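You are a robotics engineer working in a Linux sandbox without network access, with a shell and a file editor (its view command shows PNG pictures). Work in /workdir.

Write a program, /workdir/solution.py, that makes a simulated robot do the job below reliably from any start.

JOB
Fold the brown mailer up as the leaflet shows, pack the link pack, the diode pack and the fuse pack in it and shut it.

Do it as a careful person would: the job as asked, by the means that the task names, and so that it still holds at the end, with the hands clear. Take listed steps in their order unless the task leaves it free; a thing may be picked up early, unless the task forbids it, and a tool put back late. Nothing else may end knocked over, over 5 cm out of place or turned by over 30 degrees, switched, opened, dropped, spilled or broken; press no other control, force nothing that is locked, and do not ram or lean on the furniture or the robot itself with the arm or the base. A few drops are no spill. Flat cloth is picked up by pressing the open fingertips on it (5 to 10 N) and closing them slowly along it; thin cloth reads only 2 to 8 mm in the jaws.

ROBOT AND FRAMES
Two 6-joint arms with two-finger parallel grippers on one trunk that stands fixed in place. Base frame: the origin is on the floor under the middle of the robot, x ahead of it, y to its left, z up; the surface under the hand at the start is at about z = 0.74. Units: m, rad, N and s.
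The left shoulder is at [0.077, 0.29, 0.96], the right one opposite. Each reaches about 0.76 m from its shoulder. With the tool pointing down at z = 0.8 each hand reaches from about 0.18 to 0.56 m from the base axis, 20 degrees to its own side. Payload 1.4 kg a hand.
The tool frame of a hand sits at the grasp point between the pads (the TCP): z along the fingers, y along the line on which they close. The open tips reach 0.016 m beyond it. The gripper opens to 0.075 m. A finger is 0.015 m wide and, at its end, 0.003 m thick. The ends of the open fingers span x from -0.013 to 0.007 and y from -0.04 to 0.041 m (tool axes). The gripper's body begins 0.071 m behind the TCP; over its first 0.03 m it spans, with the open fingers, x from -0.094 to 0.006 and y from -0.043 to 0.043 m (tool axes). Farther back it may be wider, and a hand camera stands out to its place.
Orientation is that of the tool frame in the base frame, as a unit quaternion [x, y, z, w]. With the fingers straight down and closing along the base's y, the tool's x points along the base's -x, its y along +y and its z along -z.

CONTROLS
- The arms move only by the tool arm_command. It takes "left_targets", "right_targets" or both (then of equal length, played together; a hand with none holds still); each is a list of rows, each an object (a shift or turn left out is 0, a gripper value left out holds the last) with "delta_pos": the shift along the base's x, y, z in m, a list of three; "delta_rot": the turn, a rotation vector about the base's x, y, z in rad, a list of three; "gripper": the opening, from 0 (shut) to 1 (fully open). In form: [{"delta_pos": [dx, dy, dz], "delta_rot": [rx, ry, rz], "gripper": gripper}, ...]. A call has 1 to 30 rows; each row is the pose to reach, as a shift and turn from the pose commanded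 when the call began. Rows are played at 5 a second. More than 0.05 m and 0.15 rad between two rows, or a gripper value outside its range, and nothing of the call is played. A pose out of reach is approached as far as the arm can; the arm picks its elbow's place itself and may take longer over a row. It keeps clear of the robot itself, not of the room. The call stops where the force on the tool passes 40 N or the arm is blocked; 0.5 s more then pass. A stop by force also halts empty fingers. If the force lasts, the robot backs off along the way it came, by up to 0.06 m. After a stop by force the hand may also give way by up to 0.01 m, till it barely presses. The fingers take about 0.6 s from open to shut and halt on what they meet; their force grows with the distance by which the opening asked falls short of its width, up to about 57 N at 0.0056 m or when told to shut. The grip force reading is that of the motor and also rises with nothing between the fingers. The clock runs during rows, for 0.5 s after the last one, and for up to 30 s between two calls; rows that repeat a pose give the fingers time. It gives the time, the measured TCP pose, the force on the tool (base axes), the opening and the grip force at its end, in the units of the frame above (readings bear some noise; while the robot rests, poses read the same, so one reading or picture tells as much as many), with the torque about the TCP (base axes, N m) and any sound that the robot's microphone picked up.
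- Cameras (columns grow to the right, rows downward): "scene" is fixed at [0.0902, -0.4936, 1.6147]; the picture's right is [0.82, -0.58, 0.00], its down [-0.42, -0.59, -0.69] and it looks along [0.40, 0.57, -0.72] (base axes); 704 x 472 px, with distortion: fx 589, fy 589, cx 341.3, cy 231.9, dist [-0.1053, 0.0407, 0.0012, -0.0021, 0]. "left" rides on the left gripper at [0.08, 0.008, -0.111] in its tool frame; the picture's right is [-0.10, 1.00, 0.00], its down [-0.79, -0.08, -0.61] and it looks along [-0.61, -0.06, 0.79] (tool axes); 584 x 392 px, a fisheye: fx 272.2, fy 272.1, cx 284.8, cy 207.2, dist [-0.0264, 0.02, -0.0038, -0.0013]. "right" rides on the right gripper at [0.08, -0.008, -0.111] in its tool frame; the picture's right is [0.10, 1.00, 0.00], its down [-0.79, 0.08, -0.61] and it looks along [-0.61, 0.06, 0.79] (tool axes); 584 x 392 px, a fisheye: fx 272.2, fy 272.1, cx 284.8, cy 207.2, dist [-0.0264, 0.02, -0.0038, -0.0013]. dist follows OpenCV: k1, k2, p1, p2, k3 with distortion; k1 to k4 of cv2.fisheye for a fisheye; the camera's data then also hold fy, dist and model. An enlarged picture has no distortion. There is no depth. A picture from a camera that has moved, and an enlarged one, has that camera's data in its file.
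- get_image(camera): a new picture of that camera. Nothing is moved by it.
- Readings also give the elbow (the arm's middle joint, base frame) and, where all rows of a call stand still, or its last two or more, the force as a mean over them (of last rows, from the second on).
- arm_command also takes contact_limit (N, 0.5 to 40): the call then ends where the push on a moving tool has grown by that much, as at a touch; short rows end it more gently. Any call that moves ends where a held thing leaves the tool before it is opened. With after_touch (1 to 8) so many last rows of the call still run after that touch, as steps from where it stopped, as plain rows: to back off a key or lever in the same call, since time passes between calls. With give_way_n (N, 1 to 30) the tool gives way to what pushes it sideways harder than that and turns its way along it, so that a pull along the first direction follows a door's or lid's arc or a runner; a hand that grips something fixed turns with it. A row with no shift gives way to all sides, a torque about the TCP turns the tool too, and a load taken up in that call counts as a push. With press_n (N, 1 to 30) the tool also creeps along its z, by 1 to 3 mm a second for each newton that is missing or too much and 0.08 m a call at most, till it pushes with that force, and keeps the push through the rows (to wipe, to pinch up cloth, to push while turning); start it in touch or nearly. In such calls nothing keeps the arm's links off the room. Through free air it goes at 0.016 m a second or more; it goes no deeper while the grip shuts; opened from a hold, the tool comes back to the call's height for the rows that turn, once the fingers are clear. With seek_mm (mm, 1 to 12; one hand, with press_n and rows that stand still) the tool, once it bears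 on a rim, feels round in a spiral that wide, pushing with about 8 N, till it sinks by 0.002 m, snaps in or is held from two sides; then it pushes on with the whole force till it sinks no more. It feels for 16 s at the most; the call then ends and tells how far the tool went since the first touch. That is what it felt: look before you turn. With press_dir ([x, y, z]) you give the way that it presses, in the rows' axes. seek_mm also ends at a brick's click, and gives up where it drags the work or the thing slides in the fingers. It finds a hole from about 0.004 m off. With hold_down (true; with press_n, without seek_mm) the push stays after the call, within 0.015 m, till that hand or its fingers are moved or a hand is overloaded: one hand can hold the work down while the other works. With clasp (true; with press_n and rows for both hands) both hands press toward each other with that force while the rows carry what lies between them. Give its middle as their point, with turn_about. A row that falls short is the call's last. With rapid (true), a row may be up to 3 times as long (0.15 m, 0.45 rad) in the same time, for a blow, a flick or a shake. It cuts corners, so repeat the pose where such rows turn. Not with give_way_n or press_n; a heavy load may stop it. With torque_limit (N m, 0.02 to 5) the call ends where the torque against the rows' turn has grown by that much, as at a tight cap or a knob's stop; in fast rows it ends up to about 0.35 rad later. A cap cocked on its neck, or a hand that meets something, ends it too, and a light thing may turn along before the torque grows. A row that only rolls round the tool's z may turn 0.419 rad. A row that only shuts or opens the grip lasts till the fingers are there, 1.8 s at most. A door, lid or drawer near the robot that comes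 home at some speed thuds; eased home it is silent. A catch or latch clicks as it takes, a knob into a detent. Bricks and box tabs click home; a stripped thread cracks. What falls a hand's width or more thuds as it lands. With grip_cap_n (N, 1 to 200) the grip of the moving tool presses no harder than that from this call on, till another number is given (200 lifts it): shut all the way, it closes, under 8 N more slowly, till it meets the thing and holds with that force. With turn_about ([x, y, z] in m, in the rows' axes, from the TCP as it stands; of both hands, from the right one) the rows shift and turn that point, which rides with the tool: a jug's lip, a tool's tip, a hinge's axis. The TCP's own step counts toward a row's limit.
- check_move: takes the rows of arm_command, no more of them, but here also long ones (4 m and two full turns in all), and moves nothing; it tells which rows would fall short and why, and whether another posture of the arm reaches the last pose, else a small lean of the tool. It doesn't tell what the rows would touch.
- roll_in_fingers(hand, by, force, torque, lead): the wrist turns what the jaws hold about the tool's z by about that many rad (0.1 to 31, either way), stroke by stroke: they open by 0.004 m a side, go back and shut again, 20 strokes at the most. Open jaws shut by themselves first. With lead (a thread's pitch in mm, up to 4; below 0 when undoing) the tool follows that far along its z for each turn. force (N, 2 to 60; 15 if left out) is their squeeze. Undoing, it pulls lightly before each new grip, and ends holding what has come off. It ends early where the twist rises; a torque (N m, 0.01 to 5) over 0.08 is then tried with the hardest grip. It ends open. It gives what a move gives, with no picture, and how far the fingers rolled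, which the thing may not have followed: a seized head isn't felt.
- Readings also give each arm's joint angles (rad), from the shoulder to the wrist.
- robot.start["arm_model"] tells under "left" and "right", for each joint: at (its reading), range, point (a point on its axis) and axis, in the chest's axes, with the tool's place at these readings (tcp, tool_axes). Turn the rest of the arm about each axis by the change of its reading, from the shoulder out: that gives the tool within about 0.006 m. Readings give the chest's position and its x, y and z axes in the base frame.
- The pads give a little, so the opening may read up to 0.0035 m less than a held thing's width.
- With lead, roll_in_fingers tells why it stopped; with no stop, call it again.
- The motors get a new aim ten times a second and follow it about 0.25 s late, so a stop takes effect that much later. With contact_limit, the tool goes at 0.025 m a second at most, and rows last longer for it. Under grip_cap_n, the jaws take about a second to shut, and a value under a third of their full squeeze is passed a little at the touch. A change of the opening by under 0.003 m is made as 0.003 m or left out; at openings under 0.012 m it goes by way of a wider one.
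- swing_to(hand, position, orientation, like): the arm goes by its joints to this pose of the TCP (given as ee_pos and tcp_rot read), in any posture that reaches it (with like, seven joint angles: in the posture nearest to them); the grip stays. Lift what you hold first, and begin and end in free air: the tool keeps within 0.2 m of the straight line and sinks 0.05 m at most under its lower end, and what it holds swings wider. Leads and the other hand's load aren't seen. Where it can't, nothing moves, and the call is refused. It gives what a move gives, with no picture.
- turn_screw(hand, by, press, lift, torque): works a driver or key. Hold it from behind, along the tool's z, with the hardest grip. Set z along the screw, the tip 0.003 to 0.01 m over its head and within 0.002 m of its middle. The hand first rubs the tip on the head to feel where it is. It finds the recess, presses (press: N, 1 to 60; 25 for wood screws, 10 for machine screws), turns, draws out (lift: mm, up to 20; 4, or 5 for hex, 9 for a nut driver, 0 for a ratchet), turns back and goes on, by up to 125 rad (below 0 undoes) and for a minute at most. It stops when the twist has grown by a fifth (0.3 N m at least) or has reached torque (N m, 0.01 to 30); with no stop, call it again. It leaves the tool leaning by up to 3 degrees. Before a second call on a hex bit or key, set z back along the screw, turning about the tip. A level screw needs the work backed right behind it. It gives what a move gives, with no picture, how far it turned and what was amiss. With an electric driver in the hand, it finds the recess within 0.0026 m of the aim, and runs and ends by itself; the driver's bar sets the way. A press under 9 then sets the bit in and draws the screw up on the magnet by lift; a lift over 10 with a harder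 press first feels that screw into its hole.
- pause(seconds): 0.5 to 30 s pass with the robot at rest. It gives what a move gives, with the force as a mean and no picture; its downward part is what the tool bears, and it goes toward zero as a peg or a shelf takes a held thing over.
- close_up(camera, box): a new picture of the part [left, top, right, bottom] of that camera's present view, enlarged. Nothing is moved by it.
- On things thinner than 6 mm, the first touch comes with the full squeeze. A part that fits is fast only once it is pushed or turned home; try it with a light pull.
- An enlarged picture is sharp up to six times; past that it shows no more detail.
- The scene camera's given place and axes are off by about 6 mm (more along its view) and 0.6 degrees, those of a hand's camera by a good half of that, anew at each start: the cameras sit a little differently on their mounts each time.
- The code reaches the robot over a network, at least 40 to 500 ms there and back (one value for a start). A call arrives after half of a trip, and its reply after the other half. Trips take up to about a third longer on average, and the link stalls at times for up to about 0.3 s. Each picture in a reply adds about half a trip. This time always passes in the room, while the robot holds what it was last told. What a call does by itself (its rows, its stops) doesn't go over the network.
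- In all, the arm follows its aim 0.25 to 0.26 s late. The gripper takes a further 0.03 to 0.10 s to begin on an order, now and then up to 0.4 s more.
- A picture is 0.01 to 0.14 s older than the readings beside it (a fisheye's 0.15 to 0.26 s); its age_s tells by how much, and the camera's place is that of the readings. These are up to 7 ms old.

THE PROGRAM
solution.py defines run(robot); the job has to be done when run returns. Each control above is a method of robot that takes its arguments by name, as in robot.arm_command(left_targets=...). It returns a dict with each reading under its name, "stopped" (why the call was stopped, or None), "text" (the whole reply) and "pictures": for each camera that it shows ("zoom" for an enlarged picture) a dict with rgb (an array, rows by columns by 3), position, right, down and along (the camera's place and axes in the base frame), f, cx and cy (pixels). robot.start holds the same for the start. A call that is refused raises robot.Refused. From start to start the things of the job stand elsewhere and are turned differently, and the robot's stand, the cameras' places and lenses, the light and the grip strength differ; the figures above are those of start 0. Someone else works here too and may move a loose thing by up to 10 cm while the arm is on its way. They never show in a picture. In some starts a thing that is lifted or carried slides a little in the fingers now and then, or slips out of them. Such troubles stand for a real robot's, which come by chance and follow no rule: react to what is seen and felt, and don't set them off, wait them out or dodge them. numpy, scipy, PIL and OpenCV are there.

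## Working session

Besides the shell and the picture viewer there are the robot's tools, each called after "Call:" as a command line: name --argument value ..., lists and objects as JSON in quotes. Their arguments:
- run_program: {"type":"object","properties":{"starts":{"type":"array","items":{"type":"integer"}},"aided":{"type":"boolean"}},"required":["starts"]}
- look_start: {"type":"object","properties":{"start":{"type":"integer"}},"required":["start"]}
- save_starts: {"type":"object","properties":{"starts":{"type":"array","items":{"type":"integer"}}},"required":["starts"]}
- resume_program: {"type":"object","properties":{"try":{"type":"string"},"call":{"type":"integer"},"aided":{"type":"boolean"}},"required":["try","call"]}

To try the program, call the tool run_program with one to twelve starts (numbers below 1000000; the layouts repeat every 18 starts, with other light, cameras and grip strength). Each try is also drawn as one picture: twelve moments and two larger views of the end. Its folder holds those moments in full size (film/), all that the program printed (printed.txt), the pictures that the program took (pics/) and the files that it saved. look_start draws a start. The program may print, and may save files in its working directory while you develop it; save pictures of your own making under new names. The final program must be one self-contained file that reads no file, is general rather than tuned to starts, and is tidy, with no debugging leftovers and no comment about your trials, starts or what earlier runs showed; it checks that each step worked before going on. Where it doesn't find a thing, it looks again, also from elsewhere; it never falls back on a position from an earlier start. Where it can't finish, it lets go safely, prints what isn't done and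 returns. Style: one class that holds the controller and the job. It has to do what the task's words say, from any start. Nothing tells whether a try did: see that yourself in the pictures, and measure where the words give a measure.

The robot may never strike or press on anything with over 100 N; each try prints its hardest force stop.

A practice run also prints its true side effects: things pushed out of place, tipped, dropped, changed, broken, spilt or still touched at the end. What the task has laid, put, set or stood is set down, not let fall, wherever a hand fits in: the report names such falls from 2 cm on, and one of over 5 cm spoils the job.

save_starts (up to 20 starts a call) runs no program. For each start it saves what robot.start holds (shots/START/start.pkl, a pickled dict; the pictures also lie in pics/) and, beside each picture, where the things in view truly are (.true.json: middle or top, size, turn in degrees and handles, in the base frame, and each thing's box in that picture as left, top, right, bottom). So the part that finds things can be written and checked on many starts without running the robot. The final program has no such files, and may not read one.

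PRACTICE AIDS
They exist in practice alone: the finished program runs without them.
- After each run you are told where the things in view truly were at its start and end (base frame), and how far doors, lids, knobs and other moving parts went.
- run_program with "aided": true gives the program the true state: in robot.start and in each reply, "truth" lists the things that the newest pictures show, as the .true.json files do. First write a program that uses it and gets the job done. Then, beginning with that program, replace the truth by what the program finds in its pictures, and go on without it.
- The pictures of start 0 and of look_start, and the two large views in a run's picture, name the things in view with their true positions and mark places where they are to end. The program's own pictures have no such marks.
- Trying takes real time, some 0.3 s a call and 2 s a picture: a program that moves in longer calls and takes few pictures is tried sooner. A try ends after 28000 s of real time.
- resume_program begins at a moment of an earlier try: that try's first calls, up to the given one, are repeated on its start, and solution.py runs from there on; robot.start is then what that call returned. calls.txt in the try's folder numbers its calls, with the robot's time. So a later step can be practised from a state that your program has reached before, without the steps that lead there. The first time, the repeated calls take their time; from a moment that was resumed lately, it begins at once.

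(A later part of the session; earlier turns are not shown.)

Call:
resume_program --try "009_start0" --call 30 --aided true

```text
start 0: the program ran to its end; ended at 167 s after 52 calls; force stops 2, the hardest at 40 N; side effects: none; picture: runs/010_start0/film.png
truly, at the start (base frame, m): brown mailer middle [0.42, 0.045, 0.741], turned -96.0 degrees; link pack middle [0.505, -0.244, 0.748], turned 4.0 degrees; brown mailer inside top [0.424, 0.045, 0.743], turned -96.0 degrees; diode pack middle [0.607, -0.185, 0.748], turned 57.0 degrees; fuse pack middle [0.552, 0.317, 0.748], turned -154.0 degrees; brown mailer left front ear middle [0.346, 0.178, 0.741], turned to -0.0 degrees (shut 90.0, open 0.0); brown mailer front wall middle [0.332, 0.054, 0.741], turned to 0.0 degrees (shut 90.0, open 0.0); brown mailer left outer wall middle [0.434, 0.181, 0.741], turned to -0.0 degrees (shut 90.0, open 0.0); brown mailer left wall top middle [0.438, 0.216, 0.741], turned to 0.0 degrees (shut 90.0, open 0.0); brown mailer left inner wall middle [0.441, 0.251, 0.741], turned to 0.0 degrees (shut 90.0, open 0.0); brown mailer right front ear middle [0.321, -0.07, 0.741], turned to -0.0 degrees (shut 90.0, open 0.0); two-stud strip middle [0.36, -0.405, 0.745], turned -5.0 degrees; brown mailer left back ear middle [0.52, 0.161, 0.741], turned to 0.0 degrees (shut 90.0, open 0.0); brown mailer back wall middle [0.509, 0.036, 0.741], turned to -0.0 degrees (shut 90.0, open 0.0); brown mailer right outer wall middle [0.407, -0.09, 0.741], turned to -0.0 degrees (shut 90.0, open 0.0); three-stud strip middle [0.4, -0.35, 0.745], turned 1.0 degrees
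truly, at the end (base frame, m): brown mailer middle [0.418, 0.036, 0.742], turned -94.0 degrees; link pack middle [0.505, -0.244, 0.748], turned 4.0 degrees; brown mailer inside top [0.422, 0.036, 0.743], turned -94.0 degrees; diode pack middle [0.607, -0.185, 0.748], turned 57.0 degrees; fuse pack middle [0.552, 0.317, 0.748], turned -154.0 degrees; brown mailer front wall middle [0.33, 0.042, 0.745], turned to 6.4 degrees (shut 90.0, open 0.0); brown mailer right front ear middle [0.323, -0.083, 0.745], turned to 0.8 degrees (shut 90.0, open 0.0); brown mailer right outer wall middle [0.41, -0.1, 0.742], turned to 0.3 degrees (shut 90.0, open 0.0); brown mailer back wall middle [0.507, 0.031, 0.742], turned to -0.3 degrees (shut 90.0, open 0.0); brown mailer left front ear middle [0.338, 0.166, 0.745], turned to 0.7 degrees (shut 90.0, open 0.0); brown mailer right wall top middle [0.407, -0.135, 0.742], turned to -0.1 degrees (shut 90.0, open 0.0); brown mailer left outer wall middle [0.426, 0.172, 0.742], turned to 0.3 degrees (shut 90.0, open 0.0); brown mailer right back ear middle [0.498, -0.094, 0.742], turned to 0.0 degrees (shut 90.0, open 0.0); brown mailer right inner wall middle [0.405, -0.171, 0.742], turned to -0.1 degrees (shut 90.0, open 0.0); brown mailer left wall top middle [0.428, 0.208, 0.742], turned to -0.1 degrees (shut 90.0, open 0.0); brown mailer left back ear middle [0.513, 0.156, 0.742], turned to 0.1 degrees (shut 90.0, open 0.0)
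truly, parts that move: brown mailer left front ear turns from 90 (shut) to 0 (open) degrees: -0 at the start, -0 to 0.7 on the way, 0.7 at the end; brown mailer front wall turns from 90 (shut) to 0 (open) degrees: 0 at the start, 0 to 24.6 on the way, 6.4 at the end; brown mailer left outer wall turns from 90 (shut) to 0 (open) degrees: -0 at the start, -0 to 0.8 on the way, 0.3 at the end; brown mailer left wall top turns from 90 (shut) to 0 (open) degrees: 0 at the start, -0.1 to 0 on the way, -0.1 at the end; brown mailer left inner wall turns from 90 (shut) to 0 (open) degrees: 0 at the start, -0.1 to 0 on the way, -0.1 at the end; brown mailer right front ear turns from 90 (shut) to 0 (open) degrees: -0 at the start, -0 to 0.8 on the way, 0.8 at the end; brown mailer left back ear turns from 90 (shut) to 0 (open) degrees: 0 at the start, 0 to 0.1 on the way, 0.1 at the end; brown mailer back wall turns from 90 (shut) to 0 (open) degrees: -0 at the start, -1.9 to -0 on the way, -0.3 at the end
14],1,t3 fw=3 low=1 bw=-1 row=1
#62 over0 r tip=[-69.8 -33.8 1.1] e=[-14.3 -3.8 -1.9] F=[1.3 -0.1 -13.1] w=0.0,26.5 box=[2 -15],1,t3 fw=3 low=1 bw=-1 row=1
#63 rel r tip=[-86.5 -31.6 4.9] e=[-12.5 -1.6 1.9] F=[1. 1.4 -5.9] w=40.0,0.0 box=[6 -14],1,t2 fw=2 low=1 bw=-1 row=1
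#65 over10 r tip=[-67.7 -33.1 1.3] e=[-12.3 -3.1 -2.3] F=[1.1 0.3 -8.8] w=0.0,19.3 box=[3 -13],1,t2 fw=2 low=1 rfe=1 bw=-2 row=1
#66 rel r tip=[-86.9 -32.8 5.7] e=[-13. -2.8 0.7] F=[1.2 1.5 -5.6] w=39.7,0.0 box=[3 -13],1,t2 fw=2 low=1 rfe=1 bw=-2 row=1
#68 over20 r tip=[-69. -32.4 0.9] e=[-13.7 -2.4 -3.3] F=[1.8 1. -7. ] w=0.0,20.2 box=[0 -13],1,t3 fw=3 rfe=1 bw=-2
#69 rel r tip=[-89.8 -32.6 7.6] e=[-16.2 -2.6 0.8] F=[1.7 1.6 -5.7] w=39.7,0.1 box=[0 -13],1,t3 fw=3 rfe=1 bw=-2
IK short right 0.0512 [ 0.7512  1.4149  0.4633  1.5359  1.2371 -0.7625]
IK short right 0.0757 [ 0.7339  1.3885  0.5349  1.4794  1.1896 -0.7987]
#71 over30 r tip=[-70.8 -31.2 2.1] e=[-15.8 -1.2 -2.7] F=[4.3 2.1 -4.6] w=0.0,34.1 box=[-2 -12],1,t3 fw=3 low=1 rfe=1 bw=-2 row=1
IK short right 0.0526 [ 0.7555  1.4325  0.4257  1.5359  1.229  -0.7607]
#72 rel r tip=[-83.2 -26.9 8.6] e=[-9.9 3.1 -0.1] F=[1.6 1.4 -2.3] w=39.7,0.0 box=[8 -7],1,t3 fw=3 low=1 rfe=1 bw=-2
IK short right 0.0168 [ 0.7659  1.4784  0.33    1.5359  1.2774 -0.7382]
IK short right 0.0542 [ 0.7471  1.3779  0.5422  1.5163  1.2265 -0.7696]
IK short right 0.077 [ 0.7294  1.3885  0.5422  1.4602  1.1778 -0.8079]
IK short right 0.0869 [ 0.713   1.3996  0.5422  1.4245  1.1319 -0.8453]
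IK short right 0.0977 [ 0.6979  1.4103  0.5422  1.4057  1.0885 -0.8843]
#74 over40 r tip=[-67.5 -27.1 -1.2] e=[-12.8 2.9 -6.5] F=[2.8 1.7 -13.1] w=0.0,9.0 box=[5 -7],1,t3 fw=3 low=1 rfe=1 bw=-2 row=1
IK short right 0.0892 [ 0.7162  1.3985  0.5422  1.431   1.1253 -0.8449]
IK short right 0.0815 [ 0.7358  1.3858  0.5422  1.4819  1.1647 -0.8063]
IK short right 0.0585 [ 0.7568  1.4153  0.4584  1.5359  1.2066 -0.7661]
#75 rel r tip=[-73.6 -17.9 9.6] e=[-0.9 12.1 -1. ] F=[0.7 0.4 -5. ] w=39.7,0.2 box=[18 1],0,t3 lfe=1 fw=3 rfe=1 bw=-2 row=1
#78 free r tip=[-56.3 -37.3 15.7] e=[0.2 -7.3 -4.3] F=[0.2 -0.1 -0.3] w=45.1,0.1 box=[2 -9],2,t0 lfe=1 fw=6 rfe=1
#79 wait r tip=[-56.1 -36.8 15.6] e=[0.4 -6.8 -4.4] F=[0.2 -0.2 -0.5] w=45.1,0.0 box=[2 -9],2,t0 lfe=1 fw=6 rfe=1
#80 wait r tip=[-55.1 -36.7 16. ] e=[1.4 -6.7 -4. ] F=[0.1 -0.1 -0.5] w=45.1,0.1 box=[2 -9],2,t0 lfe=1 fw=6 rfe=1
#81 wait r tip=[-55. -36.8 15.3] e=[1.5 -6.8 -4.7] F=[0.1 -0.2 -0.6] w=45.1,0.1 box=[2 -9],2,t0 lfe=1 fw=6 rfe=1
```

```bash
cd /workdir && ls -la . dev runs
```

```text
.:
total 64
drwxr-xr-x  8 agent agent  4096 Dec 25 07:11 .
drwxr-xr-x 22 root  root   4096 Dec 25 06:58 ..
drwxr-xr-x  2 agent agent  4096 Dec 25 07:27 __pycache__
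drwxr-xr-x  2 agent agent  4096 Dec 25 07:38 dev
-rw-r--r--  1 agent agent   870 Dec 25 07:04 geo.py
drwxr-xr-x  2 agent agent  4096 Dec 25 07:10 pics
drwxr-xr-x 12 agent agent  4096 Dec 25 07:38 runs
drwxr-xr-x 20 agent agent  4096 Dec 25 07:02 shots
-rw-r--r--  1 agent agent 22209 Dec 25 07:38 solution.py
drwxr-xr-x  3 agent agent  4096 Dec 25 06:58 start0

dev:
total 100
drwxr-xr-x 2 agent agent 4096 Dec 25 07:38 .
drwxr-xr-x 8 agent agent 4096 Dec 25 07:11 ..
-rw-r--r-- 1 agent agent 1292 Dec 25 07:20 an1.py
-rw-r--r-- 1 agent agent 2445 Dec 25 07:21 an2.py
-rwxr-xr-x 1 agent agent  108 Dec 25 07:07 b.sh
-rw-r--r-- 1 agent agent 1196 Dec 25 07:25 cal0.py
-rw-r--r-- 1 agent agent  246 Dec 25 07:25 cal_0.py
-rw-r--r-- 1 agent agent 5319 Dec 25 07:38 core.py
-rw-r--r-- 1 agent agent 7555 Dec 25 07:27 dry.py
-rw-r--r-- 1 agent agent 1078 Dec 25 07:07 e1.py
-rw-r--r-- 1 agent agent 1075 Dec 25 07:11 e2.py
-rw-r--r-- 1 agent agent 1318 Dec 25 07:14 e3.py
-rw-r--r-- 1 agent agent  784 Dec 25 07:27 e4.py
-rw-r--r-- 1 agent agent 1154 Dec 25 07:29 e5.py
-rw-r--r-- 1 agent agent 1084 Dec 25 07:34 e6.py
-rw-r--r-- 1 agent agent 1675 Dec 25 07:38 e7.py
-rw-r--r-- 1 agent agent 3888 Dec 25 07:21 flat.py
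-rw-r--r-- 1 agent agent 7725 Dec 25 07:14 lib.py
-rw-r--r-- 1 agent agent  554 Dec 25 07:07 mont.py
-rwxr-xr-x 1 agent agent  796 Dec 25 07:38 r.py
-rw-r--r-- 1 agent agent 1519 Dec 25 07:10 rect.py
-rw-r--r-- 1 agent agent 1813 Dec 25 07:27 shape.py

runs:
total 48
drwxr-xr-x 12 agent agent 4096 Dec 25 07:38 .
drwxr-xr-x  8 agent agent 4096 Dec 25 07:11 ..
drwxr-xr-x  4 agent agent 4096 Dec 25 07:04 002_start0
drwxr-xr-x  4 agent agent 4096 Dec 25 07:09 003_start10
drwxr-xr-x  4 agent agent 4096 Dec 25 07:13 004_start10
drwxr-xr-x  4 agent agent 4096 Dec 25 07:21 005_start0
drwxr-xr-x  4 agent agent 4096 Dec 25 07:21 005_start4
drwxr-xr-x  4 agent agent 4096 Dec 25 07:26 006_start0
drwxr-xr-x  4 agent agent 4096 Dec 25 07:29 007_start0
drwxr-xr-x  4 agent agent 4096 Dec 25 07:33 008_start0
drwxr-xr-x  4 agent agent 4096 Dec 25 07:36 009_start0
drwxr-xr-x  4 agent agent 4096 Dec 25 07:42 010_start0
```

```bash
cd /workdir && cat dev/lib.py dev/core.py dev/shape.py dev/cal_0.py
```

```text
import pickle, time
import numpy as np, cv2
from PIL import Image
from scipy.spatial.transform import Rotation as Rot
np.set_printoptions(precision=4, suppress=True, linewidth=200)
D = np.pi / 180
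def rv(v): return Rot.from_rotvec(v).as_matrix()
def rx(a): return rv([a * D, 0, 0])
def ry(a): return rv([0, a * D, 0])
def rz(a): return rv([0, 0, a * D])
def log(R): return Rot.from_matrix(R).as_rotvec()
DOWN = np.diag([-1., 1, -1])
def pose(p, R=np.eye(3)):
    T = np.eye(4); T[:3, :3] = R; T[:3, 3] = p; return T
def inv(T): return pose(-T[:3, :3].T @ T[:3, 3], T[:3, :3].T)
def ap(T, P): return np.asarray(P, float) @ T[:3, :3].T + T[:3, 3]
def blend(A, B, s):
    return pose(A[:3, 3] + s * (B[:3, 3] - A[:3, 3]), rv(s * log(B[:3, :3] @ A[:3, :3].T)) @ A[:3, :3])
HANDS = ('left', 'right')
Q0 = np.array([0, 0, np.pi / 2, np.pi / 2, np.pi / 2, 0])
LO = np.array([-2.583, -1.5359, .0349, -1.5359, .0349, -2.0595]); HI = np.array([3.019, 2.0595, 3.0543, 1.5359, 3.1067, 2.0595])
def chain(h):
    s = 1 if h == 'left' else -1
    P = np.array([[.06, 0, -.0409], [.08, 0, 0], [.08, 0, .264], [.325, 0, .324], [.3645, 0, .25], [.325, 0, .2146], [.281, 0, .0837]]) + [0, .3 * s, .96]
    A = np.array([[0, 0, -s], [0, 1, 0], [0, 1, 0], [0, 1, 0], [s, 0, 0], [0, 0, s]], float)
    return P, A
def rod(a, t):
    K = np.array([[0, -a[2], a[1]], [a[2], 0, -a[0]], [-a[1], a[0], 0]])
    return np.eye(3) + np.sin(t) * K + (1 - np.cos(t)) * K @ K
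def fk(h, q, full=False):
    P, A = chain(h); R = DOWN.copy()
    for i in range(6):
        M = rod(A[i], q[i] - Q0[i])
        P[i + 1:] = (P[i + 1:] - P[i]) @ M.T + P[i]; A[i + 1:] = A[i + 1:] @ M.T; R = M @ R
    T = pose(P[6], R)
    return (T, P, A) if full else T
def jac(P, A): return np.vstack([np.cross(A, P[6] - P[:6]).T, A.T])
def ik(h, T, q=None):
    if q is None:
        s = 1 if h == 'left' else -1
        q = np.array([-s * np.arctan2(T[1, 3] - .3 * s, T[0, 3] - .06), .7, 1.5, .8, np.pi / 2, 0])
    q = np.array(q, float)
    for it in range(60):
        F, P, A = fk(h, q, True)
        e = np.r_[T[:3, 3] - F[:3, 3], .2 * log(T[:3, :3] @ F[:3, :3].T)]
        if np.linalg.norm(e) < 1e-5: break
        J = jac(P, A); J[3:] *= .2
        dq = J.T @ np.linalg.solve(J @ J.T + 1e-4 * np.eye(6), e)
        q = np.clip(q + dq * min(1, .5 / np.abs(dq).max()), LO, HI)
    return q, np.linalg.norm(e)
def campose(p): return pose(p['position'], Rot.from_matrix(np.array([p['right'], p['down'], p['along']]).T).as_matrix())
def project(p, P, C=None):
    C = campose(p) if C is None else C
    X = ap(inv(C), P); x = X[..., :2] / X[..., 2:]
    m = p.get('model'); r2 = (x ** 2).sum(-1, keepdims=True)
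    if m == 'fisheye':
        k = p['dist']; rho = np.linalg.norm(X[..., :2], axis=-1, keepdims=True) + 1e-12; t = np.arctan2(rho, X[..., 2:])
        x = X[..., :2] / rho * t * (1 + k[0] * t ** 2 + k[1] * t ** 4 + k[2] * t ** 6 + k[3] * t ** 8)
    elif m == 'radial':
        k1, k2, p1, p2, k3 = p['dist']; a, b = x[..., :1], x[..., 1:]
        x = x * (1 + k1 * r2 + k2 * r2 ** 2 + k3 * r2 ** 3) + np.concatenate([2 * p1 * a * b + p2 * (r2 + 2 * a * a), p1 * (r2 + 2 * b * b) + 2 * p2 * a * b], -1)
    return x * [p['f'], p.get('fy', p['f'])] + [p['cx'], p['cy']]
class Base:
    def __init__(s, robot):
        s.robot = robot; s.r = robot.start; s.T = {}; s.n = 0; s.log = []; s.truth = {}
        s.take(robot.start)
        s.cmd = {h: s.T[h].copy() for h in HANDS}
        s.grip = {h: min(1, s.r[h + '_grip_width'] / .075) for h in HANDS}
    def take(s, r):
        if 'left_ee_pos' in r:
            s.r = r
            for h in HANDS: s.T[h] = pose(r[h + '_ee_pos'], Rot.from_quat(r[h + '_tcp_rot']).as_matrix())
        for t in r.get('truth', []): s.truth[t['name'].replace('brown mailer ', '')] = t
        s.seen = [t['name'].replace('brown mailer ', '') for t in r.get('truth', [])]
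        s.last = r
        return r
    def note(s, tag=''):
        s.log.append(dict(tag=tag, cmd={h: s.cmd[h].copy() for h in HANDS}, read={k: v for k, v in s.r.items() if k not in ('pictures', 'truth', 'text', 'arm_model')}, truth=dict(s.truth), seen=list(s.seen)))
    def save(s): pickle.dump(s.log, open('log.pkl', 'wb'))
    def q(s, h): return np.delete(s.r[h + '_joint angles'], 2)
    def swing(s, h, T):
        q, e = ik(h, T)
        r = s.take(s.robot.swing_to(hand=h, position=T[:3, 3].tolist(), orientation=Rot.from_matrix(T[:3, :3]).as_quat().tolist(), like=np.insert(q, 2, 0).tolist()))
        s.cmd[h] = T.copy(); return r
    def go(s, left=None, right=None, step=.03, turn=.12, hold=0, **kw):
        """keys: list of pose or (pose, grip); both lists the same length"""
        keys = {h: k for h, k in zip(HANDS, (left, right)) if k is not None}
        keys = {h: (k if isinstance(k, list) else [k]) for h, k in keys.items()}
        keys = {h: [x if isinstance(x, tuple) else (x, None) for x in k] for h, k in keys.items()}
        rows = {h: [] for h in keys}; cur = {h: s.cmd[h] for h in keys}
        for i in range(len(next(iter(keys.values())))):
            n = 1
            for h in keys:
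                B = keys[h][i][0]
                n = max(n, int(np.ceil(np.linalg.norm(B[:3, 3] - cur[h][:3, 3]) / step)), int(np.ceil(np.linalg.norm(log(B[:3, :3] @ cur[h][:3, :3].T)) / turn)))
            for h in keys:
                B, g = keys[h][i]
                rows[h] += [(blend(cur[h], B, (j + 1) / n), g) for j in range(n)]; cur[h] = B
        for h in keys: rows[h] += [rows[h][-1]] * hold
        N = len(next(iter(rows.values())))
        for a in range(0, N, 30):
            args = {}
            for h in keys:
                C = s.cmd[h]; L = []
                for T, g in rows[h][a:a + 30]:
                    row = dict(delta_pos=(T[:3, 3] - C[:3, 3]).tolist(), delta_rot=log(T[:3, :3] @ C[:3, :3].T).tolist())
                    if g is not None: row['gripper'] = float(g); s.grip[h] = g
                    L.append(row)
                args[h + '_targets'] = L
            r = s.take(s.robot.arm_command(**args, **kw))
            for h in keys: s.cmd[h] = rows[h][a:a + 30][-1][0]
            if r['stopped']:
                print('STOPPED', r['stopped'])
                for h in keys: s.cmd[h] = s.T[h].copy()
                break
        return r
    def pic(s, cam, name=None, box=None):
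        r = s.take(s.robot.close_up(camera=cam, box=[int(b) for b in box]) if box is not None else s.robot.get_image(camera=cam))
        p = r['pictures']['zoom' if box is not None else cam]
        if name:
            Image.fromarray(p['rgb']).save(name + '.png')
            pickle.dump(dict(p, read={k: v for k, v in s.r.items() if k not in ('pictures', 'truth')}, truth=r.get('truth'), cmd=s.cmd), open(name + '.pkl', 'wb'))
        return p
    def zoom(s, P, half, name=None):
        sc = s.scene
        c = project(sc, np.array(P)); w = half * sc['f'] / np.linalg.norm(np.array(P) - sc['position'])
        return s.pic('scene', name, [max(0, c[0] - w * 1.45), max(0, c[1] - w), min(703, c[0] + w * 1.45), min(471, c[1] + w)])
    def show(s, tag='', hands=HANDS):
        for h in hands:
            E = s.T[h][:3, 3] - s.cmd[h][:3, 3]
            print(f"{tag} t={s.r['t']} {h[0]} p={s.T[h][:3,3]} err={np.round(E*1000,1)} rerr={np.round(log(s.T[h][:3,:3]@s.cmd[h][:3,:3].T)/D,1)} F={s.r[h+'_contact_force']} w={s.r[h+'_grip_width']}")
    def angles(s, tag=''):
        print(tag, {''.join(w[0] for w in n.split()) if ' ' in n else n: t['now'] for n, t in s.truth.items() if 'now' in t and n in s.seen}, [s.truth['brown mailer'][k] for k in ('centre', 'yaw', 'tilt')])
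    def boxpose(s):
        m = s.truth['brown mailer']; return pose([m['centre'][0], m['centre'][1], .74], rz(m['yaw'] + 90))
DEAD = np.array([.006, .028, .015, .014, .015, .014]); BIAS = np.array([0, .004, .002, .001, 0, 0])
LASH = np.array([.0033, .0012, 0, .002, .0014, .0008]); FLEX = np.array([0, .0009, .001, .008, .005, 0])
KP = np.array([80., 80, 80, 10, 10, 10])
TIP = np.array([.001, 0, .016])
def grav(T, P, A):
    m = [(1.2, (P[1] + P[2]) / 2, 2), (1.0, (P[2] + P[3]) / 2, 3), (.4, P[3], 3), (.4, P[4], 4), (.35, P[5], 5), (.5, ap(T, [-.044, 0, -.09]), 6)]
    return np.array([sum(-9.81 * w * (A[j, 0] * (c - P[j])[1] - A[j, 1] * (c - P[j])[0]) for w, c, n in m if n > j) for j in range(6)])
def hand(p, yaw=0, tx=0, ty=0, at=TIP):
    """tool pose with point `at` at p; fingers lean toward +X by tx and toward +Y by ty; camera towards 180+yaw"""
    R = rv(np.array([ty, -tx, 0]) * D) @ rz(yaw) @ DOWN
    return pose(np.array(p, float) - R @ at, R)
class Core(Base):
    def __init__(s, robot, state=None):
        Base.__init__(s, robot)
        s.off = {h: np.zeros(6) for h in HANDS}; s.qc = {h: s.q(h) for h in HANDS}
        s.aim = {h: s.T[h].copy() for h in HANDS}; s.qa = {h: s.q(h) for h in HANDS}; s.sg = {h: np.zeros(6) for h in HANDS}; s.push = {h: np.zeros(3) for h in HANDS}
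        s.marks = {}
        if state: s.__dict__.update(state)
        else: s.scene = {k: v for k, v in robot.start['pictures']['scene'].items() if k != 'rgb'}
    def take(s, r):
        if r is not s.robot.start: s.n += 1
        return Base.take(s, r)
    def snap(s):
        STATES[s.n] = pickle.dumps({k: v for k, v in s.__dict__.items() if k not in ('robot', 'last', 'log', 'r')} | {'r': {k: v for k, v in s.r.items() if k not in ('pictures', 'truth', 'text', 'arm_model')}})
    def mark(s, name=''): s.snap(); print('MARK', name, s.n)
    def qtrue(s, h):
        q = s.q(h); return q + s.off[h] + FLEX * grav(*fk(h, q, True)) - LASH * np.tanh((s.qc[h] - q) / .004)
    def true(s, h): return fk(h, s.qtrue(h))
    def tip(s, h, at=TIP): return ap(inv(s.B) @ s.true(h), at)
    def load(s, h):
        q = s.q(h); T, P, A = fk(h, q, True); e = s.qc[h] - q + BIAS
        tau = KP * np.sign(e) * np.maximum(0, np.abs(e) - DEAD); J = np.cross(A, ap(T, TIP) - P[:6])
        w = 1 / (KP * DEAD)
        return s.B[:3, :3].T @ np.linalg.lstsq(J * w[:, None], tau * w, rcond=None)[0]
    def jump(s, h, T):
        T = s.B @ T; q, e = ik(h, T); assert e < 1e-3, ('unreachable', h, q, e)
        s.qc[h] = q - s.off[h] - FLEX * grav(*fk(h, q, True)); s.swing(h, fk(h, s.qc[h]))
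        s.qa[h] = s.qtrue(h); s.aim[h] = fk(h, s.qa[h]); s.sg[h] = np.zeros(6); s.push[h] = np.zeros(3)
    def move(s, left=None, right=None, step=.012, turn=.08, hold=1, **kw):
        keys = {h: k if isinstance(k, list) else [k] for h, k in zip(HANDS, (left, right)) if k is not None}
        keys = {h: [(tuple(x) + (None, None))[:3] if isinstance(x, tuple) else (x, None, None) for x in k] for h, k in keys.items()}
        rows = {h: [] for h in keys}
        for i in range(len(next(iter(keys.values())))):
            goal = {h: s.B @ keys[h][i][0] for h in keys}
            n = max(max(int(np.ceil(np.linalg.norm(goal[h][:3, 3] - s.aim[h][:3, 3]) / step)), int(np.ceil(np.linalg.norm(log(goal[h][:3, :3] @ s.aim[h][:3, :3].T)) / turn)), 1) for h in keys)
            for h in keys:
                _, g, f = keys[h][i]; f = s.push[h] if f is None else s.B[:3, :3] @ np.array(f, float)
                for j in range(n):
                    u = (j + 1) / n
                    T = blend(pose(ap(s.aim[h], TIP), s.aim[h][:3, :3]), pose(ap(goal[h], TIP), goal[h][:3, :3]), u) @ pose(-TIP)
                    q, e = ik(h, T, s.qa[h]); F, P, A = fk(h, q, True)
                    if e > 1e-3: print('IK short', h, round(e, 4), q)
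                    s.sg[h] = np.clip(s.sg[h] + (q - s.qa[h]) / .002, -1, 1); s.qa[h] = q
                    tau = np.cross(A, ap(F, TIP) - P[:6]) @ (s.push[h] + u * (f - s.push[h]))
                    qc = np.clip(q - s.off[h] - FLEX * grav(F, P, A) + (DEAD + LASH) * s.sg[h] - BIAS + tau / KP, LO + .01, HI - .01)
                    rows[h].append((fk(h, qc), g)); s.qc[h] = qc
                s.aim[h] = goal[h]; s.push[h] = f
        r = s.go(**rows, step=.049, turn=.149, hold=hold, **kw)
        if r['stopped']:
            for h in keys: s.qc[h] = s.q(h); s.qa[h] = s.qtrue(h); s.aim[h] = s.true(h); s.push[h] = np.zeros(3)
        s.snap()
        return r
    def tell(s, tag='', hands=HANDS, parts=None):
        s.snap(); out = f"#{s.n} {tag:8s}"
        for h in hands:
            out += f" {h[0]} tip={np.round(s.tip(h)*1000,1)} e={np.round((s.tip(h)-ap(inv(s.B)@s.aim[h],TIP))*1000,1)} F={np.round(s.load(h),1)} w={s.r[h+'_grip_width']*1000:.1f},{s.r[h+'_finger_force']}"
        m = s.truth.get('brown mailer')
        if m:
            X = inv(s.B) @ s.boxpose()
            out += f" box={np.round(X[:2,3]*1000).astype(int)},{log(X[:3,:3])[2]/D:.0f},t{m['tilt']}"
        out += ' ' + ' '.join(f"{''.join(w[0] for w in n.split()) if ' ' in n else n}={t['now']:.0f}" for n, t in s.truth.items() if 'now' in t and n in s.seen and abs(t['now']) > .5)
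        print(' '.join(out.split()).replace('[ ', '['))
    def shot(s, name, p=(0, 0, .03), half=.11): return s.zoom(ap(s.B, p), half, name)
STATES = {}
def run(robot):
    try: main(robot)
    finally: pickle.dump(STATES, open('states.pkl', 'wb'))
def _m(p): return [(x, -y) for x, y in p[::-1]]
def _sym(p): return p + _m(p)
_ear = [(59.5, 100), (119, 100), (117.5, 126), (103, 152.5), (64, 152.5), (59.5, 148)]
_wing = [(123, 92), (223, 92), (204, 147), (168, 147), (145, 131), (130, 115), (124, 100)]
PANELS = {'floor': (None, None, None, _sym([(56.5, 103), (-56.5, 103)])),
          'fw': ('floor', (-56.5, 0), (0, 1), _sym([(-56.5, 100), (-121.5, 100)])),
          'bw': ('floor', (56.5, 0), (0, -1), _sym([(121.8, 100), (56.5, 100)])),
          'lid': ('bw', (121.8, 0), (0, -1), _sym([(230.5, 92), (121.8, 92)])),
          'tuck': ('lid', (230.5, 0), (0, -1), _sym([(288.5, 67.5), (285.8, 77.5), (278.5, 84.8), (268.5, 87.5), (230.5, 87.5)]))}
for _s, _k in ((1, 'l'), (-1, 'r')):
    _f = (lambda p: p) if _s > 0 else _m
    PANELS[_k + 'fe'] = ('fw', (0, 100 * _s), (_s, 0), _f([(-x, y) for x, y in _ear[::-1]]))
    PANELS[_k + 'be'] = ('bw', (0, 100 * _s), (_s, 0), _f(_ear))
    PANELS[_k + 'ow'] = ('floor', (0, 103.2 * _s), (_s, 0), _f([(-57.5, 103.2), (57.5, 103.2), (57.5, 168.3), (-57.5, 168.3)]))
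    PANELS[_k + 'wt'] = (_k + 'ow', (0, 168.3 * _s), (_s, 0), _f([(-54, 168.3), (54, 168.3), (54, 175), (-54, 175)]))
    PANELS[_k + 'iw'] = (_k + 'wt', (0, 175 * _s), (_s, 0), _f([(-54, 175), (54, 175), (51, 237.5), (-51, 237.5)]))
    PANELS[_k + 'lw'] = ('lid', (0, 92 * _s), (_s, 0), _f(_wing))
def frames(ang):
    F = {}
    for n, (par, piv, ax, poly) in PANELS.items():
        if par is None: F[n] = np.eye(4); continue
        c = np.array([piv[0], piv[1], 1.5]) / 1000; R = rod([*ax, 0], ang.get(n, 0) * D)
        F[n] = F[par] @ pose(c - R @ c, R)
    return F
def corners(n, z=1.5): return np.array([(x, y, z) for x, y in PANELS[n][3]]) / 1000
def on(ang, n, x, y, z=1.5): return ap(frames(ang)[n], np.array([x, y, z]) / 1000)
def begin(robot):
    s=Core(robot)
    s.B=s.boxpose()@pose([-.0029,-.0006,0])
    s.off={'left':np.array([-0.0112, -0.0121, 0.0047, 0.0009, -0.0279, -0.0542]),'right':np.array([-0.0047, -0.0032, -0.0054, 0.0194, 0.0073, -0.0238])}
    return s
```

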